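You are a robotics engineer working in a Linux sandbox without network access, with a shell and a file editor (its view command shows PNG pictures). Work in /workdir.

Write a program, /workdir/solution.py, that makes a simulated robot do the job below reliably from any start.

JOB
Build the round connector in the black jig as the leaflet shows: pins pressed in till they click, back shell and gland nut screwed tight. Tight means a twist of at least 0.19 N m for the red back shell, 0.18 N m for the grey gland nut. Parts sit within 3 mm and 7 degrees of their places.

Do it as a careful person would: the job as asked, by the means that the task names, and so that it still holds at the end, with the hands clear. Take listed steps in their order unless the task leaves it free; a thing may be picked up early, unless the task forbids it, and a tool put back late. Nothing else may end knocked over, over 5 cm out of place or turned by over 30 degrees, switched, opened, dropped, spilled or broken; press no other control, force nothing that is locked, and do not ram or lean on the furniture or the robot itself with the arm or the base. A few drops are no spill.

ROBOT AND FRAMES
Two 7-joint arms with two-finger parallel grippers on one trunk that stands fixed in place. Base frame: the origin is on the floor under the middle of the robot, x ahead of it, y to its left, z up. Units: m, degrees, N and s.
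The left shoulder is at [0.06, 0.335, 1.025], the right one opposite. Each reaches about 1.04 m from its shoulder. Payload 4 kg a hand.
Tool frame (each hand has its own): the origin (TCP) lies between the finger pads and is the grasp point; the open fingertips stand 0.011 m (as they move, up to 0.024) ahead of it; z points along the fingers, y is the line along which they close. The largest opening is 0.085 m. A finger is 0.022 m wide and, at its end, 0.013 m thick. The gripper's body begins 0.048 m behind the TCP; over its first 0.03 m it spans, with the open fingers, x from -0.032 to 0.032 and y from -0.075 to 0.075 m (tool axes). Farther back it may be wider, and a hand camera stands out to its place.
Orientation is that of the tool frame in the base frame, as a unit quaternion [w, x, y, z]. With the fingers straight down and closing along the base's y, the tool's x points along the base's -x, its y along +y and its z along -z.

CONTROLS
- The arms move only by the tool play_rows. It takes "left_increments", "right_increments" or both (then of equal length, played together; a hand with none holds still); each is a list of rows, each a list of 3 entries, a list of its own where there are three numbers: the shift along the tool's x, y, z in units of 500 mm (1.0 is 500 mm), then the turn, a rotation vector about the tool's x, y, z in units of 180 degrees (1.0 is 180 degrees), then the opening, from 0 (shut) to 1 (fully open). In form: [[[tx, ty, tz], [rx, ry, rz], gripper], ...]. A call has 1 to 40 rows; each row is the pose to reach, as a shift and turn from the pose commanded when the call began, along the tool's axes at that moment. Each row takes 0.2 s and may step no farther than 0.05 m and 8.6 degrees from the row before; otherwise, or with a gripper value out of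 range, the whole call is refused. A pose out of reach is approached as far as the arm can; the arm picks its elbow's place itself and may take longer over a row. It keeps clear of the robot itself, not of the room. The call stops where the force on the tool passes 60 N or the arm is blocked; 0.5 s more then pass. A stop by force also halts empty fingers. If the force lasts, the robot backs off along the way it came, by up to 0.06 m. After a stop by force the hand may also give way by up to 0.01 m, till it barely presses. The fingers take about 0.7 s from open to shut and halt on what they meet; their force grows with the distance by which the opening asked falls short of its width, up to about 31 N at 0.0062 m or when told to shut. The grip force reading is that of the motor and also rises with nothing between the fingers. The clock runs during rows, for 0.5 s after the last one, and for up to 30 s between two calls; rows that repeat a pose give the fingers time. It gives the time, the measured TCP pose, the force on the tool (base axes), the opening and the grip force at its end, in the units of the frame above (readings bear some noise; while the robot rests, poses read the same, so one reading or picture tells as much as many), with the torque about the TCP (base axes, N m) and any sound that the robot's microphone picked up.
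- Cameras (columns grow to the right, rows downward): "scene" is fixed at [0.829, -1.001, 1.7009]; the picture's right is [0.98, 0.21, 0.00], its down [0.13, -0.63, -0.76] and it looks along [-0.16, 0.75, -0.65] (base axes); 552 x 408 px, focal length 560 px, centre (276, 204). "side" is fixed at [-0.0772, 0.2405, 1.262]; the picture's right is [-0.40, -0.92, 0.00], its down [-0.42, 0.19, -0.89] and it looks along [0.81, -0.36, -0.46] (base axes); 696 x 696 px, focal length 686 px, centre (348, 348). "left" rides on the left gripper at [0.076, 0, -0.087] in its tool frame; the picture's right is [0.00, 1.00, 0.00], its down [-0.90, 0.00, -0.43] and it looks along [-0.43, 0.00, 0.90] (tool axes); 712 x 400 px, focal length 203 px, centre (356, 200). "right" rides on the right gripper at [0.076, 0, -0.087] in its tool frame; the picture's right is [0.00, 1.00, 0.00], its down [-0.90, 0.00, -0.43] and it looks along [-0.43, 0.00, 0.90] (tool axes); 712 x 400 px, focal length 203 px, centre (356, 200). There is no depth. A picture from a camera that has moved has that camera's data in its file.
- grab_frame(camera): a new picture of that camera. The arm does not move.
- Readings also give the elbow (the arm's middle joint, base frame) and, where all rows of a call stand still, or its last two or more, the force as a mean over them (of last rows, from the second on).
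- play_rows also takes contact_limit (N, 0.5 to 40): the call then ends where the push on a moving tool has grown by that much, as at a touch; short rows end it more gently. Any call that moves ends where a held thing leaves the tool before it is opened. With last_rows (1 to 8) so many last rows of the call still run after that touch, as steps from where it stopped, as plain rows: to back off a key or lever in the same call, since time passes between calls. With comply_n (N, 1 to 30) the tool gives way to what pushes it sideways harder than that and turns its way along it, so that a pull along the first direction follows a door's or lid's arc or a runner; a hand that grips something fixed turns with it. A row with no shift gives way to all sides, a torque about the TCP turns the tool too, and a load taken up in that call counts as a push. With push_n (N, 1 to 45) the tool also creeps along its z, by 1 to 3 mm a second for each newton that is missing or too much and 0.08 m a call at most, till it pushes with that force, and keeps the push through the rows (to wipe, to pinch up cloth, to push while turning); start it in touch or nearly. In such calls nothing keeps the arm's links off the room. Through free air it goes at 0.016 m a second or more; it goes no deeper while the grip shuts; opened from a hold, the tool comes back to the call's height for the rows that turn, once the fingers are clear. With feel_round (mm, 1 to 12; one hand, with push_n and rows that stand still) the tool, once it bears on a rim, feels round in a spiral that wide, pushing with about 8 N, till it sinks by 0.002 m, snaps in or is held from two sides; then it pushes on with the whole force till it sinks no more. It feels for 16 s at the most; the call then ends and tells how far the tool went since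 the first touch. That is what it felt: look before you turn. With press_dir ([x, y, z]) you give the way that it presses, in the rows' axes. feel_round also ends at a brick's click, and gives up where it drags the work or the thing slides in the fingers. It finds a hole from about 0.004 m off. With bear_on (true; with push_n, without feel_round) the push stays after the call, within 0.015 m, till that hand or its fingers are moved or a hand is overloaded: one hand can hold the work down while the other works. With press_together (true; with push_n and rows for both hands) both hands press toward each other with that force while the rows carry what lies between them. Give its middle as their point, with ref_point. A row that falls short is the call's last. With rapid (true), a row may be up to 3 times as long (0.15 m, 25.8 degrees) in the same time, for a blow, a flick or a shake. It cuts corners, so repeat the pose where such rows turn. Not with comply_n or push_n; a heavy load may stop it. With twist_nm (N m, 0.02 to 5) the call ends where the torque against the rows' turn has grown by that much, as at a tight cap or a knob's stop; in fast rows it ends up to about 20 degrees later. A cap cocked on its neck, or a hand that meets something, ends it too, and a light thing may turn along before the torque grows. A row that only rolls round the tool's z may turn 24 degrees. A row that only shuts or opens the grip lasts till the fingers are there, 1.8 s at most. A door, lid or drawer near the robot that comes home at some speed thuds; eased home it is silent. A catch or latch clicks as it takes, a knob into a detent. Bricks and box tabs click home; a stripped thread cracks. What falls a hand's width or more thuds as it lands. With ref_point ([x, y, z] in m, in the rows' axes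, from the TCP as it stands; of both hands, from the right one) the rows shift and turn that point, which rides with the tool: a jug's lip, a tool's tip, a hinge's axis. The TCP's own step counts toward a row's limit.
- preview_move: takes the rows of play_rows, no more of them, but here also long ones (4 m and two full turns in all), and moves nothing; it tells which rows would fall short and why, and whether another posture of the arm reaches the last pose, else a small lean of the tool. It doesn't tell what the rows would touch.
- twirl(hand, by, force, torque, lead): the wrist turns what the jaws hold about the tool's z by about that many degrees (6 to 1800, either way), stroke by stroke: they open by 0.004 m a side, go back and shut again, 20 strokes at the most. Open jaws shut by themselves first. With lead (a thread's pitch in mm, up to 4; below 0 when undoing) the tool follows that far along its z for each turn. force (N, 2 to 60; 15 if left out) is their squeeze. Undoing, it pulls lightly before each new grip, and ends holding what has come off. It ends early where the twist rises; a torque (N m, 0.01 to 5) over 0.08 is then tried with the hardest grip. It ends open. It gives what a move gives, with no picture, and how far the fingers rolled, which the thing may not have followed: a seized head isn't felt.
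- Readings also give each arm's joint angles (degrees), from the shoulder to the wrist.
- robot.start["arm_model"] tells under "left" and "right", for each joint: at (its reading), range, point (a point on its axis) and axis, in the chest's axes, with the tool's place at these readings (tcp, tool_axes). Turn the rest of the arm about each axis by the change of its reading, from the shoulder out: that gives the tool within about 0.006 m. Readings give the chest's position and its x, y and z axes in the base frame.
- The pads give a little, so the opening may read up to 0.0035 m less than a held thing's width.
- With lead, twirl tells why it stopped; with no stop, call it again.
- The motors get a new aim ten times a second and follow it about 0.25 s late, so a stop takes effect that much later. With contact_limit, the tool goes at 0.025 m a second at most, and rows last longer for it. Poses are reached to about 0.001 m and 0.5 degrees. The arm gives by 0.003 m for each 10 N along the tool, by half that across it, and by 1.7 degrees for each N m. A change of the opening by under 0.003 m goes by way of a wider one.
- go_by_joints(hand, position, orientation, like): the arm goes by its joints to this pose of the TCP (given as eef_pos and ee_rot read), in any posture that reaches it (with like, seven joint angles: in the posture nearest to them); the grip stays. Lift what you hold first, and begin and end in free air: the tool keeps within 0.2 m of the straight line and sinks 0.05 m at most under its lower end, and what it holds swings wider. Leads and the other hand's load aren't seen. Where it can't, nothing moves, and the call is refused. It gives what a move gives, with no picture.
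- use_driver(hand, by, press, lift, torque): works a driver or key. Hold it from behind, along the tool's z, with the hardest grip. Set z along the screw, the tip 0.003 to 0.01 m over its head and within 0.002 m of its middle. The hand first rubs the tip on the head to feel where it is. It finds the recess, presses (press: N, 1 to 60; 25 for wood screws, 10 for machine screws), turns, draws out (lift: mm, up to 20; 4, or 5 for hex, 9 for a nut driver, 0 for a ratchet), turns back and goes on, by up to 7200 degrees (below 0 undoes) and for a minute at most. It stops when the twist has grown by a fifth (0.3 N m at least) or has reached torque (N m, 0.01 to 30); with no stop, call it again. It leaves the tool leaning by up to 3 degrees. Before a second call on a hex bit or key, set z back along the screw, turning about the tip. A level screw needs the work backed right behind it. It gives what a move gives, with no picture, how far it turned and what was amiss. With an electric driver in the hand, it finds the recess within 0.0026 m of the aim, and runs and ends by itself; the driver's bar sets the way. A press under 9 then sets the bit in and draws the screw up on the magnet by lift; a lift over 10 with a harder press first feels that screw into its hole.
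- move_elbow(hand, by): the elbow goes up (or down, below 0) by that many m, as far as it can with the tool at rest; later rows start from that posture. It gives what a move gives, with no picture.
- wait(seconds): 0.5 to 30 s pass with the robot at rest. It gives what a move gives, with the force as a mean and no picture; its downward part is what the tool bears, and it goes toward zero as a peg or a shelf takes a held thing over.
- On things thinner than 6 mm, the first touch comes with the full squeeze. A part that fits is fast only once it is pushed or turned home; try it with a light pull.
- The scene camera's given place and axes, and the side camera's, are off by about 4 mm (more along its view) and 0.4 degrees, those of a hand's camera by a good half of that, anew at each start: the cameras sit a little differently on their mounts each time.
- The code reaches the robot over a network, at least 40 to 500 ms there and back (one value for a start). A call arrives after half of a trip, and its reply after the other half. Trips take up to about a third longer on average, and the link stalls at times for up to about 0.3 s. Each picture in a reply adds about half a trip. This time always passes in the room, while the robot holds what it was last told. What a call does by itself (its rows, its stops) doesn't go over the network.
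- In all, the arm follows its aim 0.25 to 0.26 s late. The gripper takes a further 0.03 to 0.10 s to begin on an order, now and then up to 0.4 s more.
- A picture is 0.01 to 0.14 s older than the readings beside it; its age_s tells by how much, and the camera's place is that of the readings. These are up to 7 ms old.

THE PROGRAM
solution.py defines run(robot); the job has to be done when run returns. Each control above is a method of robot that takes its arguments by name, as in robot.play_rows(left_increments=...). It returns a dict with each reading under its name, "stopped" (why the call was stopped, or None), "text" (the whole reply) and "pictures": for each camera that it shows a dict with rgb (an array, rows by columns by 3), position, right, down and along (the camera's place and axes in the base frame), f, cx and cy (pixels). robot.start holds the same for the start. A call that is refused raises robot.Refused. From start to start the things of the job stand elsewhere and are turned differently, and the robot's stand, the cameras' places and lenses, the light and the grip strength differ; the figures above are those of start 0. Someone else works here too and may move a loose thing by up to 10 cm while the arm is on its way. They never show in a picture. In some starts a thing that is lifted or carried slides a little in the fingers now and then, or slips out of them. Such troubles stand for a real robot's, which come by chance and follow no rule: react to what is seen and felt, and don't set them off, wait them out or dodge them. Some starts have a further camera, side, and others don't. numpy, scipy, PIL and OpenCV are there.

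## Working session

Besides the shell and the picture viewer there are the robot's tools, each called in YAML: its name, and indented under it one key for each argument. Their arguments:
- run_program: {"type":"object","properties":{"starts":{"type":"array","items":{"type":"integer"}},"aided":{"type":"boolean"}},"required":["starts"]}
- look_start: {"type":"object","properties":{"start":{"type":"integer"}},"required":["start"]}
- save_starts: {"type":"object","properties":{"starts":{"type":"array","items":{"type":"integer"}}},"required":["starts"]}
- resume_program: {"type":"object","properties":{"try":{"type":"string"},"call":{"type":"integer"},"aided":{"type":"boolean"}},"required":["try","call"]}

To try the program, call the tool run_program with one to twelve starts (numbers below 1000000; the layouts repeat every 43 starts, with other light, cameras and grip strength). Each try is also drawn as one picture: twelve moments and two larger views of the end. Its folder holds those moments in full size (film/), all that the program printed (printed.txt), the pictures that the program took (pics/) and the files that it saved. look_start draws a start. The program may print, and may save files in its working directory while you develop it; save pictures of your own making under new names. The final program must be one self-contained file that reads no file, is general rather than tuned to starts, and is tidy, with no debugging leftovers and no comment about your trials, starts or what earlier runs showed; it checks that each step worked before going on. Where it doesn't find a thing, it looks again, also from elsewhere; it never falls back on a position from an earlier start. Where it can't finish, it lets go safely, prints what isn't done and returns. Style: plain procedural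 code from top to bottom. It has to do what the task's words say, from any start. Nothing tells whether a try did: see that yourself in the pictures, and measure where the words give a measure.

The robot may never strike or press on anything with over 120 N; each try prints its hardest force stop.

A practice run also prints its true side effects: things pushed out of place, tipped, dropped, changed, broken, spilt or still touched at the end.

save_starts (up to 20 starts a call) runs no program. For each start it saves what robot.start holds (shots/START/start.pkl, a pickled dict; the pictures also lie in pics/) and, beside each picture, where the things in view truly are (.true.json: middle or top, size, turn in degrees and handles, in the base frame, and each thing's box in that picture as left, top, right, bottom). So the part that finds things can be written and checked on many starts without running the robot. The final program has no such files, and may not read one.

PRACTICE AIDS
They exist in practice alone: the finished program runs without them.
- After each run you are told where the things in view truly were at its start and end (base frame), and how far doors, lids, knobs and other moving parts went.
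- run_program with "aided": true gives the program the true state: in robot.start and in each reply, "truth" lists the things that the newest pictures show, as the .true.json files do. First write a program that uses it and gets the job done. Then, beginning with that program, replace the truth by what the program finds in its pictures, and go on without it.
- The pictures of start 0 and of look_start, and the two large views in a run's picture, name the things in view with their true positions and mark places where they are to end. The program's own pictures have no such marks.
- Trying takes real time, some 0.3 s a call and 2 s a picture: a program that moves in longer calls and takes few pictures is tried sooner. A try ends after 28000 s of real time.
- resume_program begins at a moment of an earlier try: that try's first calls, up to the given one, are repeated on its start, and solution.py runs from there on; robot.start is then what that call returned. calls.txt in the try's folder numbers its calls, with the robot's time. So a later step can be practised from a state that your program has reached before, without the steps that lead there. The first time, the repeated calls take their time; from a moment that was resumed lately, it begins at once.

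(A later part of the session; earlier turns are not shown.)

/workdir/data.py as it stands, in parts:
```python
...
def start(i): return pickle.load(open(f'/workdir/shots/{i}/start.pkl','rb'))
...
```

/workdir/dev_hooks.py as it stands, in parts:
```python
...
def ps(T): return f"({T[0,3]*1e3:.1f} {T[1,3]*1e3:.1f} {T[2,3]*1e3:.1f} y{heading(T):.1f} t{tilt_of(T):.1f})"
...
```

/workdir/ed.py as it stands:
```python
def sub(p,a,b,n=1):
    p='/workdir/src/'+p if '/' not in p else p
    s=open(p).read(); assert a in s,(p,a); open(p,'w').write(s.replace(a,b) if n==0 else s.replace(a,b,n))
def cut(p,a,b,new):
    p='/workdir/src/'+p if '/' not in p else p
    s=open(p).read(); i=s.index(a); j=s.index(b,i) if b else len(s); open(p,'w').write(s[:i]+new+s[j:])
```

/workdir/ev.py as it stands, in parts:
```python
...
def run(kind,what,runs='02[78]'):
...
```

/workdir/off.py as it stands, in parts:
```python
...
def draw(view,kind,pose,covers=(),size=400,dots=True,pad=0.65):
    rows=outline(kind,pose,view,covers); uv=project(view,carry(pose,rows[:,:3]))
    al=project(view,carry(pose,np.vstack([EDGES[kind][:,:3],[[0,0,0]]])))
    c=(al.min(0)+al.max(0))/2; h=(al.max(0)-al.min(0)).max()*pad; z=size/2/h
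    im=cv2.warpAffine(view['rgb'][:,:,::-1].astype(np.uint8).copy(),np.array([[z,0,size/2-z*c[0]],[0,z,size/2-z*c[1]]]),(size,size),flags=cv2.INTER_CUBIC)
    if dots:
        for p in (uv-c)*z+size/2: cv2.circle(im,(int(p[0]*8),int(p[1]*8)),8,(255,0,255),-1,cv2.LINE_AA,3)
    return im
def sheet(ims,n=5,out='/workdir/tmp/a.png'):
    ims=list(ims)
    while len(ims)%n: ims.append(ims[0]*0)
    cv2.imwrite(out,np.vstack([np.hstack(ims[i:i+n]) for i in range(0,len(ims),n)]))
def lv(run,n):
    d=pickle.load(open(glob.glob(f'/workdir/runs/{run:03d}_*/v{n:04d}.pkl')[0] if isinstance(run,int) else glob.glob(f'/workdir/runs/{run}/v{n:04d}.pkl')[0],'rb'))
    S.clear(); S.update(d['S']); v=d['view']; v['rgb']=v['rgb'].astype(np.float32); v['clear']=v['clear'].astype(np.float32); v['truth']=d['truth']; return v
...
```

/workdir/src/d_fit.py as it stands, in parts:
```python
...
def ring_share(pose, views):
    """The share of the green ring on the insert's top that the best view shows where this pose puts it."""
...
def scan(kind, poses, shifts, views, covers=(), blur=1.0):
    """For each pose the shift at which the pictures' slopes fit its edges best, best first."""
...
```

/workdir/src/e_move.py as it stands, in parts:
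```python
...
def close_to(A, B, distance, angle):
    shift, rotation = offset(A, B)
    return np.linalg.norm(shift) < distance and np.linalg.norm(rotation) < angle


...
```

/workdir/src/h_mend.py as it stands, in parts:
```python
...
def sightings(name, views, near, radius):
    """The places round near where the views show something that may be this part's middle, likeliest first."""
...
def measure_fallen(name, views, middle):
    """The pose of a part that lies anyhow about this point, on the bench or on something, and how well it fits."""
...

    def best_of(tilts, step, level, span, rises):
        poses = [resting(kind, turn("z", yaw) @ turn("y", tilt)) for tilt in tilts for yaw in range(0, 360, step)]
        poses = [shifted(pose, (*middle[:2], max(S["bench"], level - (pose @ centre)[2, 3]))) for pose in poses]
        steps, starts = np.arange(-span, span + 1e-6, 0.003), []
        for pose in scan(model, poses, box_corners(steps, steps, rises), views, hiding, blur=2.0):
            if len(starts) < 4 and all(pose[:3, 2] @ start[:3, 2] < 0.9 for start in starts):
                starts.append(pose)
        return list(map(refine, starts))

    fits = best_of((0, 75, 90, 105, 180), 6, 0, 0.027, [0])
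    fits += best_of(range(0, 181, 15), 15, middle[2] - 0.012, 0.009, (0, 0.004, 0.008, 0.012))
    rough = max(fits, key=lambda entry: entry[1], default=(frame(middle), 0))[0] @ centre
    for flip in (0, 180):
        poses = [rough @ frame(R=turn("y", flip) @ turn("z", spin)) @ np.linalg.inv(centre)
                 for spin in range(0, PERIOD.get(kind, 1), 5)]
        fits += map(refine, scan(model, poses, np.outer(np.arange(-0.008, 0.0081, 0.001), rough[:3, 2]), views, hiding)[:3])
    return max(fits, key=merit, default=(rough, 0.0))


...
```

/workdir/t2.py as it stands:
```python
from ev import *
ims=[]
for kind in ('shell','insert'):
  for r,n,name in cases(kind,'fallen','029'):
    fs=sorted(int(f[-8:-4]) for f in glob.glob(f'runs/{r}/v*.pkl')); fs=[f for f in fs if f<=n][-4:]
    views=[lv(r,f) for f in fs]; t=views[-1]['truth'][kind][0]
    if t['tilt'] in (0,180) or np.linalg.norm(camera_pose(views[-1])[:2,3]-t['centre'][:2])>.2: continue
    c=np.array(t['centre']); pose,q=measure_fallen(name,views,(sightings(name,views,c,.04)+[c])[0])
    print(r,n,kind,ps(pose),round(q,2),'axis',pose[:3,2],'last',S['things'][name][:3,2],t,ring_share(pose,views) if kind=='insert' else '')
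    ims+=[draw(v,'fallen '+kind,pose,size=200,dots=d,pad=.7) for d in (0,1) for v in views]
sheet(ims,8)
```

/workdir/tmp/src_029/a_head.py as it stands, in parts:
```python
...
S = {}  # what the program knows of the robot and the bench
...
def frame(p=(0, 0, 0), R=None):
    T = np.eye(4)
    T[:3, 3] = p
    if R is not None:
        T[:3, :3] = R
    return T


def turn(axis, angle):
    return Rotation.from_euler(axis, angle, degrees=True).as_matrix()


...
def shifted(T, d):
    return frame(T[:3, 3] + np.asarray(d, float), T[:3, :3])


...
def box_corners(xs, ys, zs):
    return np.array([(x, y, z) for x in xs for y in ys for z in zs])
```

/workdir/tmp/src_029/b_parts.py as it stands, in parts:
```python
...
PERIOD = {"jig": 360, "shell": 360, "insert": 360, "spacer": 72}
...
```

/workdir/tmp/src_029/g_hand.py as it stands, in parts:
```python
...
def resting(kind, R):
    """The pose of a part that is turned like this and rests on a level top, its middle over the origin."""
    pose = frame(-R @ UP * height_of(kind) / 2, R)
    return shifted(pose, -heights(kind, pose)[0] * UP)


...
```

```bash
cd /workdir && cat src/i_job.py; cat dev_hooks.py exp.py chaos.py; diff chaos.py chaos_loose.py; diff chaos.py chaos_pins.py; cat ev.py off.py odd.sh
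```

```text
# ---------------------------------------------------------------- the job

ORDER = ("shell", "insert", *RACKED, "spacer", "back", "seal", "ring", "nut")
SEATED = (0.0007, 0.0007, 0.0005, 0.5, 0.5, 2.0)


def approach(name, sought):
    """Bring a hand over a standing part, looking and choosing afresh until it is right. Returns None if the part is gone."""
    hand = None
    for attempt in range(5):
        hand, T, fetch = choose_grasp(name, hand)
        ready = shifted(T, ready_height(name) * UP)
        if attempt and hand == S["busy"] and close_to(tool(hand), ready, 0.03, 50 if attempt > 1 else 20):
            return hand, T, fetch
        use(hand)
        S["opening"][hand] = max(GRIPS[kind_of(name)][0] + SPARE, 0.05)
        travel(hand, ready)
        view = snap(hand)
        seen = look_for(name, view)
        notice_moves(view)
        if not (seen or sought):
            return None
    raise Trouble("no steady sight of the %s" % name)


def take(name):
    """Get the part into the building hand, from wherever it is."""
    sought = False
    for _ in range(6):
        if stands(name):
            grasp = approach(name, sought)
            sought = not grasp
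        elif tilt_of(S["things"][name]) < 12:
            hand, T, fetch = choose_grasp(name)
            use(hand)
            S["opening"][hand] = GRIPS[kind_of(name)][0] + SPARE
            travel(hand, shifted(T, ready_height(name) * UP))
            grasp = hand, T, name not in RACKED
        elif name in RACKED and pick_fallen_pin(name):
            return
        else:
            turn_over(name)
            continue
        if not grasp:
            search(name)
            continue
        hand, T, fetch = grasp
        reach_for(hand, name, T, GRIPS[kind_of(name)][0])
        grip(hand, name, GRIPS[kind_of(name)][0])
        look_at_held()
        if not fetch:
            return
        set_down(hand, name, np.eye(4))
        S["things"][name] = upright(np.r_[S["things"][name][:2, 3], S["bench"]], heading(S["things"][name]))
    raise Trouble("the %s could not be taken" % name)


def line_up(hand, name):
    """Carry the held part to just above its seat. Returns the tool's pose with the part seated."""
    above = (ENTRY[kind_of(name)] + 0.0025) * UP
    for attempt in range(3):
        T = best_place(hand, name, S["held"]["pose"], tool(hand))[1]
        if T is None:
            raise Trouble("the %s cannot be turned to its seat" % name)
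        if attempt == 2 or attempt and close_to(tool(hand), shifted(T, above + 0.012 * UP), 0.02, 8):
            break
        travel(hand, shifted(T, above + 0.012 * UP))
        look_at_held()
    glide(hand, [shifted(T, above + 0.004 * UP)], stride=0.01, rest=1)
    settle(hand, shifted(T, above + 0.004 * UP), 0.0005, S["held"]["pose"][:3, 3])
    return T


def push_down(hand, **options):
    stay(hand, 6, press_dir=(-UP @ tool(hand)[:3, :3]).tolist(), **options)


def sink(hand, T, beyond):
    """Let the held part down to T or that far beyond, pushing lightly past whatever it only grazes."""
    for _ in range(3):
        lower(hand, shifted(T, -beyond * UP), 5)
        caught = tool(hand)[2, 3]
        if caught > T[2, 3] + 0.0015:
            push_down(hand, push_n=8)
        check_grip()
        if not T[2, 3] + 0.0015 < tool(hand)[2, 3] < caught - 0.002:
            return


def set_in(hand, name):
    """Lower the held part into its seat, feeling for the opening if it catches on a rim."""
    kind = kind_of(name)
    for attempt in range(3):
        T = line_up(hand, name)
        short = THREAD.get(kind, 0)
        if name in RACKED:
            short = seat_of(name)[2, 3] + height_of(kind) + 0.002 - lowest_corner(T, S["held"]["width"])
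        T = shifted(T, short * UP)
        sink(hand, T, 0 if name in RACKED else 0.006)
        if tool(hand)[2, 3] > T[2, 3] + 0.005:
            push_down(hand, push_n=10, feel_round=4 + attempt)
            check_grip()
        if tool(hand)[2, 3] < T[2, 3] + 0.005 and apart(tool(hand), T) < 0.007:
            return
        rise(hand, T[2, 3] - short + ENTRY[kind] + 0.012 - tool(hand)[2, 3])
    raise Trouble("the %s does not go into its seat" % name)


def press_home(hand, name):
    """Press a part down with the fingertips until it is at its height; a pin is to click."""
    for force in (8, 16, 25):
        T = touch_top(hand, name, 0.018)
        stay(hand, 5, push_n=force)
        proud = tool(hand)[2, 3] - T[2, 3]
        rise(hand, 0.018 - proud)
        if abs(proud) < 0.002 and (name not in RACKED or "snap" in S["heard"] or force == 25):
            return
        if proud < -0.003:
            break
    raise Trouble("the %s does not press home" % name)


def screw_down(hand, name):
    """Turn a part that stands on its thread until it holds the twist."""
    for _ in range(5):
        reply = ask("twirl", hand=hand, by=1440, lead=PITCH[name], torque=TWIST)
        S["opening"][hand] = min(reply[hand + "_width"], FULL_OPENING)
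        if "torque asked" in (reply["stopped"] or "") and float(reply["fingers rolled"]) < 20:
            return
    raise Trouble("the %s does not come tight" % name)


def check_seated(hand, name):
    """Look at a part in its seat, if need be from several sides, and keep its measured pose."""
    kind, seat = kind_of(name), seat_of(name)
    spread = SEATED[:5] + (SEATED[5] if kind in PERIOD else 0.01,)
    for attempt in range(2):
        views = look_round(hand, carry(seat, height_of(kind) * UP)) if attempt else [snap(hand)]
        pose, quality = fit(kind, seat, views, spread, covers=covers(name, seat), reaches=(3, 2, 1.5, 1.5))
        if (quality > 0.35 and abs(pose[2, 3] - seat[2, 3]) < 0.002 and colour_share(name, pose, views) > 0.35
                and top_up(name, pose, views)):
            S["things"][name] = upright(np.r_[pose[:2, 3], seat[2, 3]], heading(pose))
            return
    raise Trouble("the %s does not sit right" % name)


def build(name):
    """Bring a part into its seat, make it fast and check it."""
    hand, kind = S["builder"], kind_of(name)
    if not in_seat(name):
        take(name)
        S["heard"] = ""
        set_in(hand, name)
        if name not in THREAD:
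            let_go(hand, height_of(kind) + (tool(hand) @ S["held"]["pose"])[2, 3] - lowest_corner(tool(hand), 0) + 0.004)
    else:
        use(hand)
        T = direct_grasp(name, S["things"][name])[1]
        if T is None:
            raise Trouble("the %s is out of reach" % name)
        S["opening"][hand] = GRIPS[kind][0] + SPARE
        travel(hand, shifted(T, ready_height(name) * UP))
        if name in THREAD:
            reach_for(hand, name, T, GRIPS[kind][0])
    S["held"], S["things"][name] = None, seat_of(name)
    if kind in PRESSED:
        press_home(hand, name)
    if name in THREAD:
        screw_down(hand, name)
    if name not in RACKED:
        S["opening"][hand] = max(GRIPS[kind][0] + SPARE, 0.05)
        rise(hand, headroom(name, tool(hand)) + 0.025)
        check_seated(hand, name)


def build_with_care(name):
    """Build a part in. After a mishap find it again and start over."""
    S["tried"] = []
    for attempt in range(8):
        if attempt:
            search(name)
        try:
            build(name)
            S["built"].append(name)
            return
        except Trouble as trouble:
            print("Trying again:", trouble)
            make_safe()
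    raise Trouble("the %s could not be fitted" % name)


def choose_builder():
    def cost(hand):
        seat = S["things"]["jig"][:3, 3]
        spans = [np.linalg.norm(p + WRIST * UP - shoulder(hand)) for p in (seat + 0.06 * UP, seat + 0.18 * UP)]
        spans += [np.linalg.norm(S["things"][name][:3, 3] + (WRIST + 0.1) * UP - shoulder(hand)) for name in RACKED]
        loose = [np.linalg.norm(S["things"][name][:3, 3] + (WRIST + 0.05) * UP - shoulder(hand)) for name in LOOSE]
        beyond = np.maximum(0, np.abs(np.array(spans + loose) - 0.5) - 0.19)
        return beyond @ ([400] * 2 + [40] * 5 + [10] * 7) + 0.1 * spans[0]
    return min(HANDS, key=cost)


def begin(robot):
    S.update(robot=robot, now=robot.start, things={}, built=[], calibrated=[], tried=[], held=None, busy=None, heard="",
             opening={hand: FULL_OPENING for hand in HANDS},
             offsets={hand: [] for hand in HANDS}, mount={hand: np.zeros(6) for hand in HANDS})
    views = [make_view(camera, picture, robot.start) for camera, picture in robot.start["pictures"].items()]
    S["bench"] = bench_height(views)
    for attempt in range(3):
        survey(views)
        hand = S["builder"] = choose_builder()
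        close = calibrate(hand)
        if hand in S["calibrated"]:
            return survey(views + close)
        del S["things"]["jig"]
        views += [look_from(hand, S["outline"][0][:3, 3], roll, 0.3) for roll in (-60 - 30 * attempt, 60 + 30 * attempt)]
    raise Trouble("the jig was not found")


def run(robot):
    try:
        begin(robot)
        for name in ORDER:
            build_with_care(name)
        print("The connector is built.")
    except Trouble as trouble:
        print("Stopped, as %s. Not fitted: %s." % (trouble, ", ".join(name for name in ORDER if name not in S["built"])))
    try:
        if S["busy"]:
            make_safe()
            park(S["busy"])
    except Trouble as trouble:
        print("The hand could not be parked:", trouble)


# ================= development hooks
import pickle, base64, time, traceback, zlib
np.set_printoptions(precision=2, suppress=True, linewidth=200)
D = {"calls": 0, "truth": {}, "n": 0, "views": []}
SHORT={'flanged shell':'shell','orange insert':'insert','white pin spacer':'spacer','black rubber seal':'seal','yellow clamp ring':'ring','green earth pin':'earth','brass pin':'brass','red back shell':'back','grey gland nut':'nut','pin rack':'rack','leaflet':'leaflet'}
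def ps(T): return f"({T[0,3]*1e3:.1f} {T[1,3]*1e3:.1f} {T[2,3]*1e3:.1f} y{heading(T):.1f} t{tilt_of(T):.1f})"
def log(*a): print(f"[{D['calls']} {S['now']['time_s']:.0f}s]", *a)
def tr(kind):
    return [({k: v for k, v in t.items() if k not in ('name', 'box', 'size', 'box_px')}) for t in D["truth"].get(kind, [])]
_ask = ask
def ask(control, **arguments):
    D["calls"] += 1
    r = _ask(control, **arguments)
    if r.get("truth"):
        seen = {}
        for t in r["truth"]: seen.setdefault(SHORT.get(t["name"], t["name"]), []).append(t)
        D["truth"].update(seen)
    extra = {k: v for k, v in r.items() if not k.startswith(("left", "right", "chest")) and k not in ("text", "pictures", "truth", "time_s") and v and not k.startswith("stopped in") and control != "preview_move"}
    if control == "preview_move" and "short" in r["text"]: log("preview", r["text"][:150])
    if extra.get("stopped") and "as much as was asked" in extra["stopped"]: extra["stopped"] = "TOUCH z%.1f" % (tool(S["busy"])[2, 3] * 1000)
    if "push_n" in arguments: extra["push"] = "%s z%.1f" % ({k: v for k, v in arguments.items() if k in ("push_n", "feel_round")}, tool(S["busy"])[2, 3] * 1000)
    if extra:
        h = S.get("busy") or "right"
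        log(control, {k: str(v)[:70 if k == 'stopped' and 'as much as' in str(v) else 400] for k, v in extra.items()}, r.get(h + "_contact_force"), "w", r.get(h + "_width"))
    return r
_snap = snap
def snap(camera):
    v = _snap(camera)
    D["n"] += 1
    keep = {k: v[k] for k in v if k != "rgb" and k != "clear"}
    keep.update(rgb=v["rgb"].astype(np.uint8), clear=v["clear"].astype(np.uint8))
    pickle.dump({"view": keep, "S": state(), "truth": D["truth"]}, open(f"v{D['calls']:04d}.pkl", "wb"))
    return v
def state(): return {k: v for k, v in S.items() if k != "robot" and k != "now"} | {"now": {k: v for k, v in S["now"].items() if k != "pictures"}}
def checkpoint(tag):
    pickle.dump(state(), open(f"state_{D['calls']:04d}_{tag.replace(' ','')}.pkl", "wb")); log("checkpoint", tag)
def spy(name, after):
    f = globals()[name]
    def g(*a, **k):
        r = f(*a, **k)
        try: after(r, *a, **k)
        except Exception: traceback.print_exc()
        return r
    globals()[name] = g
spy("look_for", lambda r, name, *a, **k: log("look_for", name, r, ps(S["things"][name]), "q", round(D.get("q", 0), 2)))
spy("measure", lambda r, *a, **k: D.update(q=r[1]))
spy("choose_grasp", lambda r, name, *a: log("choose", name, r[0], ps(r[1]), r[2]))
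spy("look_at_held", lambda r: log("held", S["held"]["name"], "q", r and round(r, 2), S["held"]["pose"][:3, 3] * 1000, "axis", np.degrees(S["held"]["pose"][:2, 2]), "w", S["now"][S["held"]["hand"] + "_width"]))
spy("grip", lambda r, hand, name, w: log("picked", name, S["held"]["pose"][:3, 3] * 1000, "axis", np.degrees(S["held"]["pose"][:2, 2])))
spy("calibrate", lambda r, hand: log("calibrated", hand, ps(S["things"]["jig"]), S["mount"][hand] * 1000, round(match("jig", S["things"]["jig"], r), 2)))
spy("survey", lambda r, v: log("survey", S["bench"], {k: ps(p) for k, p in S["things"].items() if not k.startswith("brass")}))
def terr(name, T):
    best = None
    for t in D["truth"].get(kind_of(name), []):
        if "centre" not in t: continue
        h = {"shell": .038, "insert": .026, "earth": .066, "brass": .063, "spacer": .012, "back": .076, "seal": .022, "ring": .012, "nut": .0265}[kind_of(name)]
        c = carry(T, np.array([0, .0018 * (name == "insert"), h / 2])); d = (c - t["centre"]) * 1000
        if best is None or np.linalg.norm(d) < np.linalg.norm(best[0]): best = (d, t["tilt"], round(wrap(heading(T) - t["yaw"], PERIOD.get(name, 1e-3)), 1))
    return "" if best is None else f"ERR {np.round(best[0],1)} tilt {best[1]} dyaw {best[2]}"
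spy("fit", lambda r, *a, **k: D.update(qf=r[1], pf=r[0]))
spy("check_seated", lambda r, hand, name: log("seated", name, "q", round(D["qf"], 2), "off", (D["pf"][:3, 3] - seat_of(name)[:3, 3]) * 1000, terr(name, D["pf"])))
spy("look_at_held", lambda r: log("      ", terr(S["held"]["name"], tool(S["held"]["hand"]) @ S["held"]["pose"])))
spy("look_for", lambda r, name, *a, **k: log("      ", terr(name, S["things"][name])))
spy("set_in", lambda r, hand, name: log("set_in", name, ((tool(hand) @ S["held"]["pose"])[:3, 3] - seat_of(name)[:3, 3]) * 1000))
def resume(robot):
    S.update(pickle.loads(zlib.decompress(base64.b64decode(STATE)))); S.update(robot=robot, now=robot.start); S.setdefault("heard", ""); S.setdefault("tried", []); D["calls"] = CALL
spy("measure_fallen", lambda r, name, views, m: log("fallen", name, ps(r[0]), "q %.2f colour %.2f" % (r[1], colour_share(name, r[0], views)), terr(name, r[0])))
spy("search", lambda r, name: log("FOUND", name, ps(S["things"][name]), terr(name, S["things"][name])))
spy("set_down", lambda r, hand, name, rest: log("set_down", name, ps(S["things"][name]), "lean", round(leaning(tool(hand)))))
spy("unwind", lambda r, hand: log("UNWOUND", np.round(S["now"][hand + "_joint angles"])))
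spy("pick_fallen", lambda r, name, h, *f: log("pick_fallen", name, r, h["hand"], "cost %.1f" % h["cost"], "yaw", round(heading(h["end"])), "lean", round(leaning(h["end"])), "w", h["width"], "slide %.0f left %.1f" % (apart(h["start"], h["end"]) * 1000, apart(tool(h["hand"]), h["end"]) * 1000), [(round(heading(F)), round(leaning(F))) for F in f[-1:]], np.round(S["now"][h["hand"] + "_joint angles"])))
spy("ranked", lambda r, name, holds: log("options", name, [(float(round(o["cost"], 1)), o["hand"][0], round(leaning(o["end"])), o["width"]) for o in r[:4]]))
spy("examine", lambda r, name, p: log("examined", p * 1000, round(r[0], 2)))
_make_safe = make_safe
def make_safe():
    if len(S["built"]) < len(ORDER): log("MISHAP", {k: tr(k) for k in D["truth"] if k == kind_of(ORDER[len(S["built"])])}); checkpoint("mishap")
    _make_safe()
_bwc = build_with_care
def build_with_care(name):
    checkpoint(name); _bwc(name)
def pad(): print("=" * 2400, "built", len(S["built"]), "t", S["now"]["time_s"])
spy("touch_top", lambda r, hand, name, h: log("touch", name, "proud %.1f" % ((tool(hand)[2, 3] - r[2, 3]) * 1000)))
_run = run
def run(robot):
    try: _run(robot)
    except Exception: traceback.print_exc(file=__import__('sys').stdout)
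    pad()
import random
_travel = travel
DROP = {}
def travel(hand, goal, **k):
    h = S["held"]
    if h and DROP.get(h["name"], 0) and len(route(hand, goal)) > 6 and RNG.random() < DROP[h["name"]]:
        DROP.pop(h["name"])
        way = route(hand, goal); way = [T for A, B in zip([tool(hand)] + way, way) for T in between(A, B, pace() + 0.004)]
        n = RNG.randint(1, len(way) - 1)
        if n > 3: glide(hand, way[:n - 3], stride=pace() + 0.004)
        rows = []
        last = way[max(0, n - 3):n + 3]; last += last[-1:] * 2
        for i, T in enumerate(last):
            S["opening"][hand] = 0 if i < min(n, 3) else h["width"] + 0.010
            rows.append(row(hand, *offset(tool(hand), T)))
        P = way[n - 1] @ h["pose"]
        log("FORCED DROP", h["name"], n, len(way), ps(P), "h %.0f jig %.0f edge %.0f" % ((P[2, 3] - S["bench"]) * 1e3, apart(P, S["things"]["jig"]) * 1e3, inside_bench(P[:3, 3]) * 1e3))
        D["drop"] = P
        ask("play_rows", **{hand + "_increments": rows}); set_opening(hand, 0)
        if not gripping(): raise Trouble("forced drop")
        log("still held")
    _travel(hand, goal, **k)
def ran(r, name):
    if "drop" in D: log("FOUND ran %.0f" % (apart(D.pop("drop"), S["things"][name]) * 1e3), "edge %.0f" % (inside_bench(S["things"][name][:3, 3]) * 1e3))
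spy("search", ran)
_run = run
def run(robot):
    global RNG, ORDER
    RNG = random.Random(str(robot.start["left_eef_pos"]))
    MODE()
    try: _run(robot)
    except Exception: traceback.print_exc(file=__import__('sys').stdout)
    pad()
33a34,35
> def MODE():
>     for name in LOOSE: DROP[name] = 0.8
6,19c6,10
<     if h and DROP.get(h["name"], 0) and len(route(hand, goal)) > 6 and RNG.random() < DROP[h["name"]]:
<         DROP.pop(h["name"])
<         way = route(hand, goal); way = [T for A, B in zip([tool(hand)] + way, way) for T in between(A, B, pace() + 0.004)]
<         n = RNG.randint(1, len(way) - 1)
<         if n > 3: glide(hand, way[:n - 3], stride=pace() + 0.004)
<         rows = []
<         last = way[max(0, n - 3):n + 3]; last += last[-1:] * 2
<         for i, T in enumerate(last):
<             S["opening"][hand] = 0 if i < min(n, 3) else h["width"] + 0.010
<             rows.append(row(hand, *offset(tool(hand), T)))
<         P = way[n - 1] @ h["pose"]
<         log("FORCED DROP", h["name"], n, len(way), ps(P), "h %.0f jig %.0f edge %.0f" % ((P[2, 3] - S["bench"]) * 1e3, apart(P, S["things"]["jig"]) * 1e3, inside_bench(P[:3, 3]) * 1e3))
<         D["drop"] = P
<         ask("play_rows", **{hand + "_increments": rows}); set_opening(hand, 0)
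---
>     if h and DROP.pop(h["name"], 0):
>         way = route(hand, goal); n = RNG.randint(1, max(1, len(way) - 3))
>         glide(hand, way[:n], stride=pace() + 0.004)
>         log("FORCED DROP", h["name"], n, len(way), ps(tool(hand) @ h["pose"]))
>         S["opening"][hand] = h["width"] + 0.008; stay(hand, 3); set_opening(hand, 0)
23,25d13
< def ran(r, name):
<     if "drop" in D: log("FOUND ran %.0f" % (apart(D.pop("drop"), S["things"][name]) * 1e3), "edge %.0f" % (inside_bench(S["things"][name][:3, 3]) * 1e3))
< spy("search", ran)
33a22,25
> def MODE():
>     global ORDER
>     ORDER = ORDER[:7]
>     for name in RACKED: DROP[name] = 1
from off import *
import re
H={"shell": .038, "insert": .026, "earth": .066, "brass": .063, "spacer": .012, "back": .076, "seal": .022, "ring": .012, "nut": .0265}
def cases(kind,what,runs='02[78]'):
    out=[]
    for d in sorted(glob.glob(f'/workdir/runs/{runs}_*')):
        for l in open(d+'/printed.txt'):
            m=re.match(r'\[(\d+) \d+s\] %s (%s(?: \d)?) '%(what,kind),l)
            if m and glob.glob(d+'/v%04d.pkl'%int(m[1])): out.append((d.split('/')[-1],int(m[1]),m[2]))
    return out
def err(v,name,T):
    k=kind_of(name); c=carry(T,np.array([0,.0018*(k=='insert'),H[k]/2]))
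    return min(((c-t['centre'])*1000 for t in v['truth'][k] if 'centre' in t),key=np.linalg.norm)
def run(kind,what,runs='02[78]'):
    E,Q=[],[]
    for r,n,name in cases(kind,what,runs):
        v=lv(r,n)
        if what=='look_for':
            T=S['things'][name]; spot=seek(name,[v],T,0.015,cell=0.0015)[0]; spot=frame(np.r_[spot[:2,3],T[2,3]],T[:3,:3])
            pose,q=measure(kind,spot,[v],any_yaw=True,covers=covers(name,spot))
        elif what=='held': pose,q=in_hand(v)
        else:
            seat=seat_of(name); pose,q=fit(kind,seat,[v],SEATED[:5]+(SEATED[5] if kind in PERIOD else .01,),covers=covers(name,seat),reaches=(3,2,1.5,1.5))
        e=err(v,name,pose)
        if np.linalg.norm(e)<8: E.append(e); Q.append(q)
    E=np.array(E); d=np.linalg.norm(E[:,:2],axis=1)
    print(f'  {kind:7s}{what:9s} n {len(E)} rms {np.sqrt((d**2).mean()):.2f} max {np.sort(d)[-3:]} z {E[:,2].mean():.2f}±{E[:,2].std():.2f} q mean {np.mean(Q):.2f} min {np.sort(Q)[:3]}')
import pickle,glob,time,sys
for f in sorted(glob.glob('/workdir/src/[a-i]_*.py')): exec(compile(open(f).read(),f,'exec'))
np.set_printoptions(precision=2,suppress=True,linewidth=200)
def reset():
    S.update(offsets={h:[] for h in HANDS},mount={h:np.zeros(6) for h in HANDS},bench=0.74)
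def pk(n,run='006_start4',cam='right'):
    d=pickle.load(open(f'/workdir/runs/{run}/{n}.pkl','rb')); return make_view(cam,d['pic'],d['r'])
def ps(T): return f"({T[0,3]*1e3:.2f} {T[1,3]*1e3:.2f} {T[2,3]*1e3:.2f} yaw {heading(T):.1f} tilt {tilt_of(T):.1f})"
def draw(view,kind,pose,covers=(),size=400,dots=True,pad=0.65):
    rows=outline(kind,pose,view,covers); uv=project(view,carry(pose,rows[:,:3]))
    al=project(view,carry(pose,np.vstack([EDGES[kind][:,:3],[[0,0,0]]])))
    c=(al.min(0)+al.max(0))/2; h=(al.max(0)-al.min(0)).max()*pad; z=size/2/h
    im=cv2.warpAffine(view['rgb'][:,:,::-1].astype(np.uint8).copy(),np.array([[z,0,size/2-z*c[0]],[0,z,size/2-z*c[1]]]),(size,size),flags=cv2.INTER_CUBIC)
    if dots:
        for p in (uv-c)*z+size/2: cv2.circle(im,(int(p[0]*8),int(p[1]*8)),8,(255,0,255),-1,cv2.LINE_AA,3)
    return im
def sheet(ims,n=5,out='/workdir/tmp/a.png'):
    ims=list(ims)
    while len(ims)%n: ims.append(ims[0]*0)
    cv2.imwrite(out,np.vstack([np.hstack(ims[i:i+n]) for i in range(0,len(ims),n)]))
def lv(run,n):
    d=pickle.load(open(glob.glob(f'/workdir/runs/{run:03d}_*/v{n:04d}.pkl')[0] if isinstance(run,int) else glob.glob(f'/workdir/runs/{run}/v{n:04d}.pkl')[0],'rb'))
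    S.clear(); S.update(d['S']); v=d['view']; v['rgb']=v['rgb'].astype(np.float32); v['clear']=v['clear'].astype(np.float32); v['truth']=d['truth']; return v
def crop(view,uv,h,size=400):
    z=size/2/h
    return cv2.warpAffine(view['rgb'][:,:,::-1].astype(np.uint8).copy(),np.array([[z,0,size/2-z*uv[0]],[0,z,size/2-z*uv[1]]]),(size,size),flags=cv2.INTER_CUBIC)
def side(view,pose,half=0.016,z0=-0.008,z1=0.075,res=0.0001,gain=1.0):
    eye=carry(np.linalg.inv(pose),camera_pose(view)[:3,3]); u=along(bearing(eye)+90)
    a,z=np.meshgrid(np.arange(-half,half,res),np.arange(z1,z0,-res))
    im=cv2.remap(view['rgb'],*np.moveaxis(project(view,carry(pose,a[...,None]*u+z[...,None]*UP)).astype(np.float32),-1,0),cv2.INTER_CUBIC)
    im=np.clip(im*gain,0,255)[:,:,::-1].astype(np.uint8).copy()
    for k in range(int(np.ceil(z0*200)),int(z1*200)+1):
        y=int((z1-k/200)/res); cv2.line(im,(0,y),(25,y),(0,255,255),1); cv2.putText(im,str(k*5),(27,y+4),0,0.4,(0,255,255))
    for k in range(-15,16,5):
        x=int((k/1e3+half)/res); cv2.line(im,(x,0),(x,15),(0,255,255),1)
    return im
#!/bin/bash
for d in runs/$1_*; do echo "=== $d $(tail -1 $d/printed.txt | sed 's/=*//')"; grep "Trying\|UNWOUND\|FOUND\|feel_round\|preview\|\] fallen\|set_down\|thud\|Traceback\|'pop\|crack\|DROP\|pick_fallen\|Stopped\|parked" $d/printed.txt | sed -e "s/; the commanded pose is now the measured one//; s/stopped in row [0-9]* ([a-z]* hand): //; s/{'stopped': //" | cut -c1-${2:-150}; done
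```

```bash
cd /workdir && time python t2.py 2>&1 | cut -c1-330
```

```text
029_start25 49 shell (400.00 146.57 767.34 yaw 92.7 tilt 82.2) 0.5 axis [ 0.05 -0.99  0.14] last [-0. -0.  1.] {'name': 'flanged shell', 'centre': [0.401, 0.128, 0.77], 'size': [0.06, 0.06, 0.038], 'yaw': 92.0, 'tilt': 82, 'foot_top_z': [0.737, 0.802]} 
029_start26 51 shell (474.51 248.52 772.02 yaw -160.1 tilt 95.9) 0.35 axis [ 0.96  0.27 -0.1 ] last [-0.01  0.    1.  ] {'name': 'flanged shell', 'centre': [0.492, 0.254, 0.772], 'size': [0.06, 0.06, 0.038], 'yaw': -68.0, 'tilt': 71, 'foot_top_z': [0.725, 0.818]} 
029_start28 40 shell (567.57 -68.36 761.71 yaw -44.8 tilt 26.5) 0.57 axis [0.34 0.29 0.9 ] last [ 0. -0.  1.] {'name': 'flanged shell', 'centre': [0.574, -0.063, 0.778], 'size': [0.06, 0.06, 0.038], 'yaw': -46.0, 'tilt': 26, 'foot_top_z': [0.747, 0.808]} 
029_start30 45 shell (605.58 91.23 743.14 yaw -38.0 tilt 4.9) 0.56 axis [-0.08  0.03  1.  ] last [0. 0. 1.] {'name': 'flanged shell', 'centre': [0.604, 0.092, 0.762], 'size': [0.06, 0.06, 0.038], 'yaw': -38.0, 'tilt': 6, 'foot_top_z': [0.739, 0.784]} 
029_start30 61 shell (605.72 91.30 742.90 yaw -37.9 tilt 5.4) 0.62 axis [-0.09  0.03  1.  ] last [0. 0. 1.] {'name': 'flanged shell', 'centre': [0.604, 0.092, 0.762], 'size': [0.06, 0.06, 0.038], 'yaw': -38.0, 'tilt': 6, 'foot_top_z': [0.739, 0.784]} 
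029_start31 68 shell (445.61 54.72 771.36 yaw 16.3 tilt 90.3) 0.54 axis [-0.5   0.86 -0.01] last [-0.5   0.87 -0.  ] {'name': 'flanged shell', 'centre': [0.436, 0.071, 0.77], 'size': [0.06, 0.06, 0.038], 'yaw': -74.0, 'tilt': 90, 'foot_top_z': [0.74, 0.8]} 
029_start25 184 insert (718.31 -169.86 767.34 yaw 89.6 tilt 100.5) 0.34 axis [ 0.15  0.97 -0.18] last [ 0.17  0.98 -0.  ] {'name': 'orange insert', 'centre': [0.719, -0.156, 0.762], 'size': [0.045, 0.042, 0.026], 'yaw': -10.0, 'tilt': 90, 'foot_top_z': [0.732, 0.792]} 0.03125
029_start30 113 insert (607.32 79.10 743.07 yaw -28.8 tilt 7.1) 0.73 axis [-0.12 -0.02  0.99] last [ 0.   -0.01  1.  ] {'name': 'orange insert', 'centre': [0.607, 0.08, 0.756], 'size': [0.045, 0.042, 0.026], 'yaw': -29.0, 'tilt': 8, 'foot_top_z': [0.739, 0.773]} 1.0
029_start30 129 insert (607.16 79.25 743.13 yaw -28.6 tilt 6.8) 0.74 axis [-0.11 -0.03  0.99] last [ 0.   -0.01  1.  ] {'name': 'orange insert', 'centre': [0.607, 0.08, 0.756], 'size': [0.045, 0.042, 0.026], 'yaw': -29.0, 'tilt': 8, 'foot_top_z': [0.739, 0.773]} 1.0
real	4m49.674s
user	4m47.479s
sys	0m0.568s
```

View /workdir/tmp/a.png

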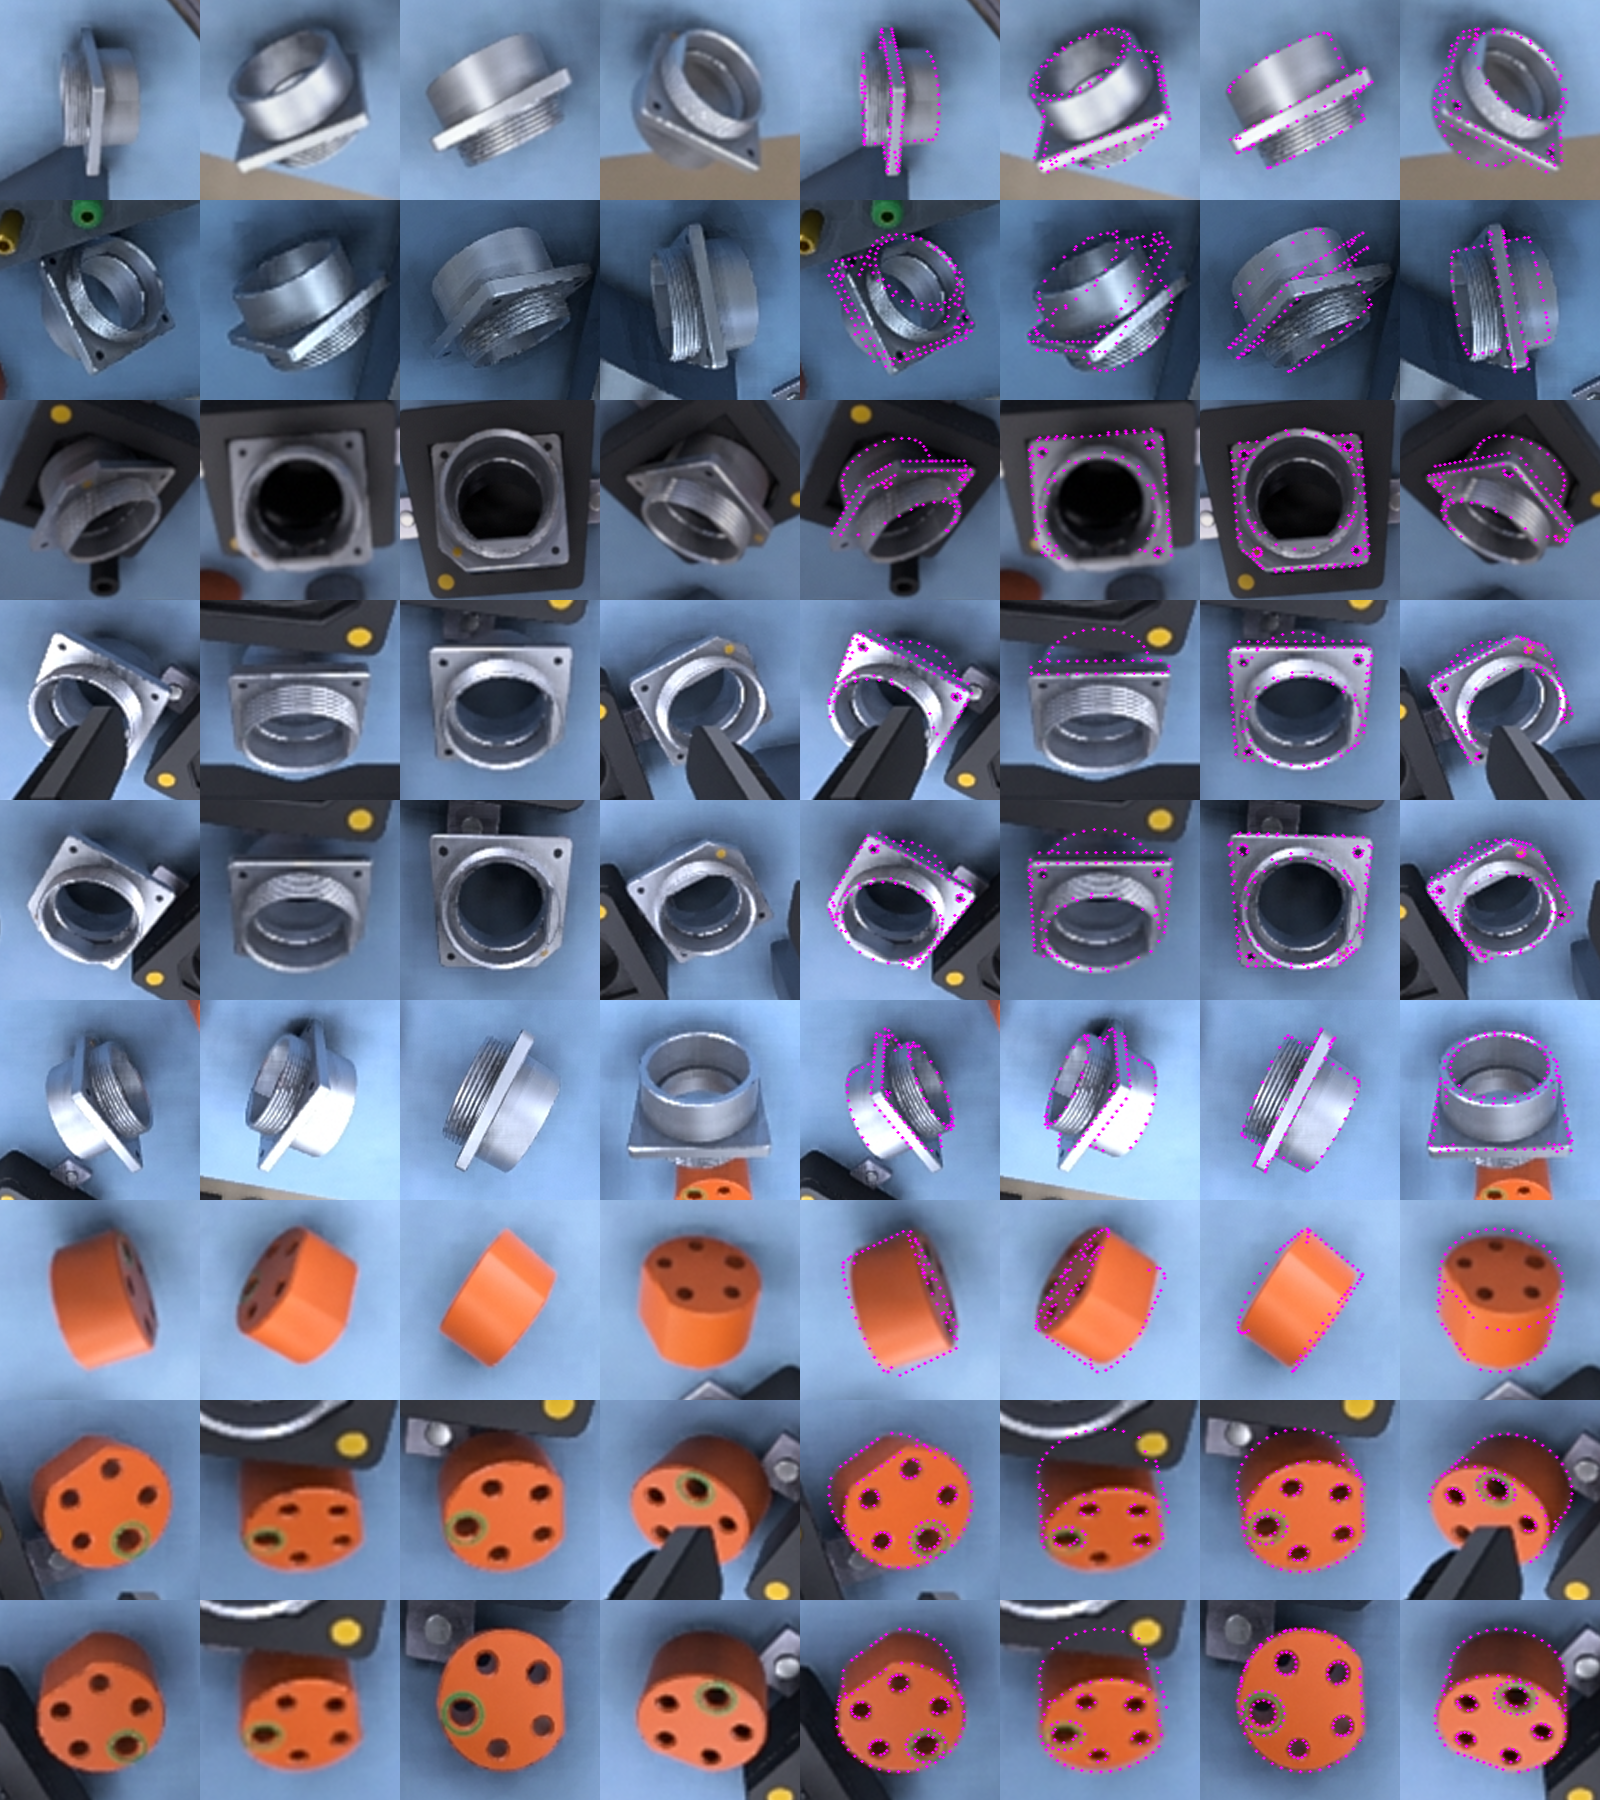

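```bash
cd /workdir && nproc && cat > t3.py <<'E'
from ev import *
import cProfile,pstats
r,n,name='029_start26',51,'shell'
fs=sorted(int(f[-8:-4]) for f in glob.glob(f'runs/{r}/v*.pkl')); fs=[f for f in fs if f<=n][-4:]
views=[lv(r,f) for f in fs]; t=views[-1]['truth'][name][0]
c=np.array(t['centre'])
cProfile.run("m=(sightings(name,views,c,.04)+[c])[0]; pose,q=measure_fallen(name,views,m)",'/tmp/p')
print(m,c)
pstats.Stats('/tmp/p').sort_stats('cumtime').print_stats(18)
E
python t3.py | cut -c1-150
```

```text
2
[0.5  0.25 0.78] [0.49 0.25 0.77]
Mon Dec 21 19:08:35 2026    /tmp/p

         2446028 function calls (2446020 primitive calls) in 38.294 seconds

   Ordered by: cumulative time
   List reduced from 276 to 18 due to restriction <18>

   ncalls  tottime  percall  cumtime  percall filename:lineno(function)
        1    0.000    0.000   38.294   38.294 {built-in method builtins.exec}
        1    0.000    0.000   38.293   38.293 <string>:1(<module>)
        1    0.002    0.002   38.012   38.012 /workdir/src/h_mend.py:93(measure_fallen)
        2    0.011    0.006   34.718   17.359 /workdir/src/h_mend.py:107(best_of)
        4    2.686    0.671   34.564    8.641 /workdir/src/d_fit.py:150(scan)
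     3416    0.878    0.000   11.143    0.003 /workdir/src/d_fit.py:27(outline)
     3416    0.677    0.000    8.769    0.003 {built-in method builtins.sum}
     9072    2.810    0.000    7.834    0.001 /workdir/src/d_fit.py:160(<genexpr>)
    22740    5.937    0.000    7.154    0.000 /workdir/src/c_see.py:25(project)
     3416    1.628    0.000    6.890    0.002 /workdir/src/d_fit.py:52(step_strength)
    17080    2.707    0.000    6.577    0.000 /workdir/src/d_fit.py:4(hidden_by)
    20896    0.304    0.000    6.064    0.000 /workdir/src/c_see.py:32(sample)
    69489    5.503    0.000    5.503    0.000 {method 'reduce' of 'numpy.ufunc' objects}
    20896    4.408    0.000    4.408    0.000 {remap}
       14    0.001    0.000    3.317    0.237 /workdir/src/h_mend.py:98(refine)
       14    0.070    0.005    3.316    0.237 /workdir/src/d_fit.py:103(fit)
    50860    0.084    0.000    3.011    0.000 {method 'sum' of 'numpy.ndarray' objects}
```

```bash
cd /workdir && python - <<'E'
from ed import *
sub('src/h_mend.py','''    def best_of(tilts, step, level, span, rises):
        poses = [resting(kind, turn("z", yaw) @ turn("y", tilt)) for tilt in tilts for yaw in range(0, 360, step)]
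        poses = [shifted(pose, (*middle[:2], max(S["bench"], level - (pose @ centre)[2, 3]))) for pose in poses]
        steps, starts = np.arange(-span, span + 1e-6, 0.003), []
        for pose in scan(model, poses, box_corners(steps, steps, rises), views, hiding, blur=2.0):
            if len(starts) < 4 and all(pose[:3, 2] @ start[:3, 2] < 0.9 for start in starts):
                starts.append(pose)
        return list(map(refine, starts))

    fits = best_of((0, 75, 90, 105, 180), 6, 0, 0.027, [0])
    fits += best_of(range(0, 181, 15), 15, middle[2] - 0.012, 0.009, (0, 0.004, 0.008, 0.012))
    rough = max(fits, key=lambda entry: entry[1], default=(frame(middle), 0))[0] @ centre
    for flip in (0, 180):
        poses = [rough @ frame(R=turn("y", flip) @ turn("z", spin)) @ np.linalg.inv(centre)
                 for spin in range(0, PERIOD.get(kind, 1), 5)]
        fits += map(refine, scan(model, poses, np.outer(np.arange(-0.008, 0.0081, 0.001), rough[:3, 2]), views, hiding)[:3])
    return max(fits, key=merit, default=(rough, 0.0))
''','''    def best_of(poses, shifts, blur):
        starts = []
        for pose in scan(model, poses, shifts, views, hiding, blur):
            if len(starts) < 4 and not any(close_to(pose, start, 1, 25) for start in starts):
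                starts.append(pose)
        return list(map(refine, starts))

    fits = [(frame(middle), 0.0)]
    for tilts, step, level, span, rises in (((0, 75, 90, 105, 180), 6, 0, 0.027, [0]),
                                            (range(0, 181, 15), 15, middle[2] - 0.012, 0.009, (0, 0.004, 0.008, 0.012))):
        poses = [resting(kind, turn("z", yaw) @ turn("y", tilt)) for tilt in tilts for yaw in range(0, 360, step)
                 if tilt % 180 or yaw < PERIOD.get(kind, 1)]
        poses = [shifted(pose, (*middle[:2], max(S["bench"], level - (pose @ centre)[2, 3]))) for pose in poses]
        steps = np.arange(-span, span + 1e-6, 0.003)
        fits += best_of(poses, box_corners(steps, steps, rises), 2.0)
    for _ in range(3):
        rough, quality = max(fits, key=lambda entry: entry[1])
        shifts = box_corners((-0.002, 0, 0.002), (-0.002, 0, 0.002), np.arange(-0.008, 0.0081, 0.002)) @ rough[:3, :3].T
        for flip in (0, 180):
            fits += best_of([rough @ centre @ frame(R=turn("XYZ", (x, y + flip, spin))) @ np.linalg.inv(centre)
                             for x, y in ((0, 0), (13, 0), (-13, 0), (0, 13), (0, -13))
                             for spin in range(0, PERIOD.get(kind, 1), 9)], shifts, 1.5)
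        if max(entry[1] for entry in fits) < quality + 0.03:
            break
    return max(fits, key=merit)
''')
E
cat > t4.py <<'E'
from ev import *
ims=[]
for r,n,name in (('029_start26',51,'shell'),('029_start25',184,'insert'),('029_start25',49,'shell')):
    kind=name
    fs=sorted(int(f[-8:-4]) for f in glob.glob(f'runs/{r}/v*.pkl')); fs=[f for f in fs if f<=n][-4:]
    views=[lv(r,f) for f in fs]; t=views[-1]['truth'][kind][0]
    t0=time.time()
    c=np.array(t['centre']); pose,q=measure_fallen(name,views,(sightings(name,views,c,.04)+[c])[0])
    print(r,n,kind,ps(pose),round(q,2),'axis',pose[:3,2],t,ring_share(pose,views) if kind=='insert' else '',time.time()-t0)
    ims+=[draw(v,'fallen '+kind,pose,size=200,dots=d,pad=.7) for d in (0,1) for v in views]
sheet(ims,8)
E
python t4.py
```

```text
029_start26 51 shell (510.30 255.35 766.18 yaw -13.5 tilt 71.5) 0.57 axis [-0.95 -0.07  0.32] {'name': 'flanged shell', 'centre': [0.492, 0.254, 0.772], 'size': [0.06, 0.06, 0.038], 'yaw': -68.0, 'tilt': 71, 'foot_top_z': [0.725, 0.818]}  56.81296372413635
029_start25 184 insert (722.66 -142.99 763.72 yaw 79.5 tilt 90.5) 0.5 axis [-0.18 -0.98 -0.01] {'name': 'orange insert', 'centre': [0.719, -0.156, 0.762], 'size': [0.045, 0.042, 0.026], 'yaw': -10.0, 'tilt': 90, 'foot_top_z': [0.732, 0.792]} 0.0 32.09708881378174
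029_start25 49 shell (400.04 146.56 767.33 yaw 92.6 tilt 82.2) 0.5 axis [ 0.05 -0.99  0.14] {'name': 'flanged shell', 'centre': [0.401, 0.128, 0.77], 'size': [0.06, 0.06, 0.038], 'yaw': 92.0, 'tilt': 82, 'foot_top_z': [0.737, 0.802]}  40.10611367225647
```

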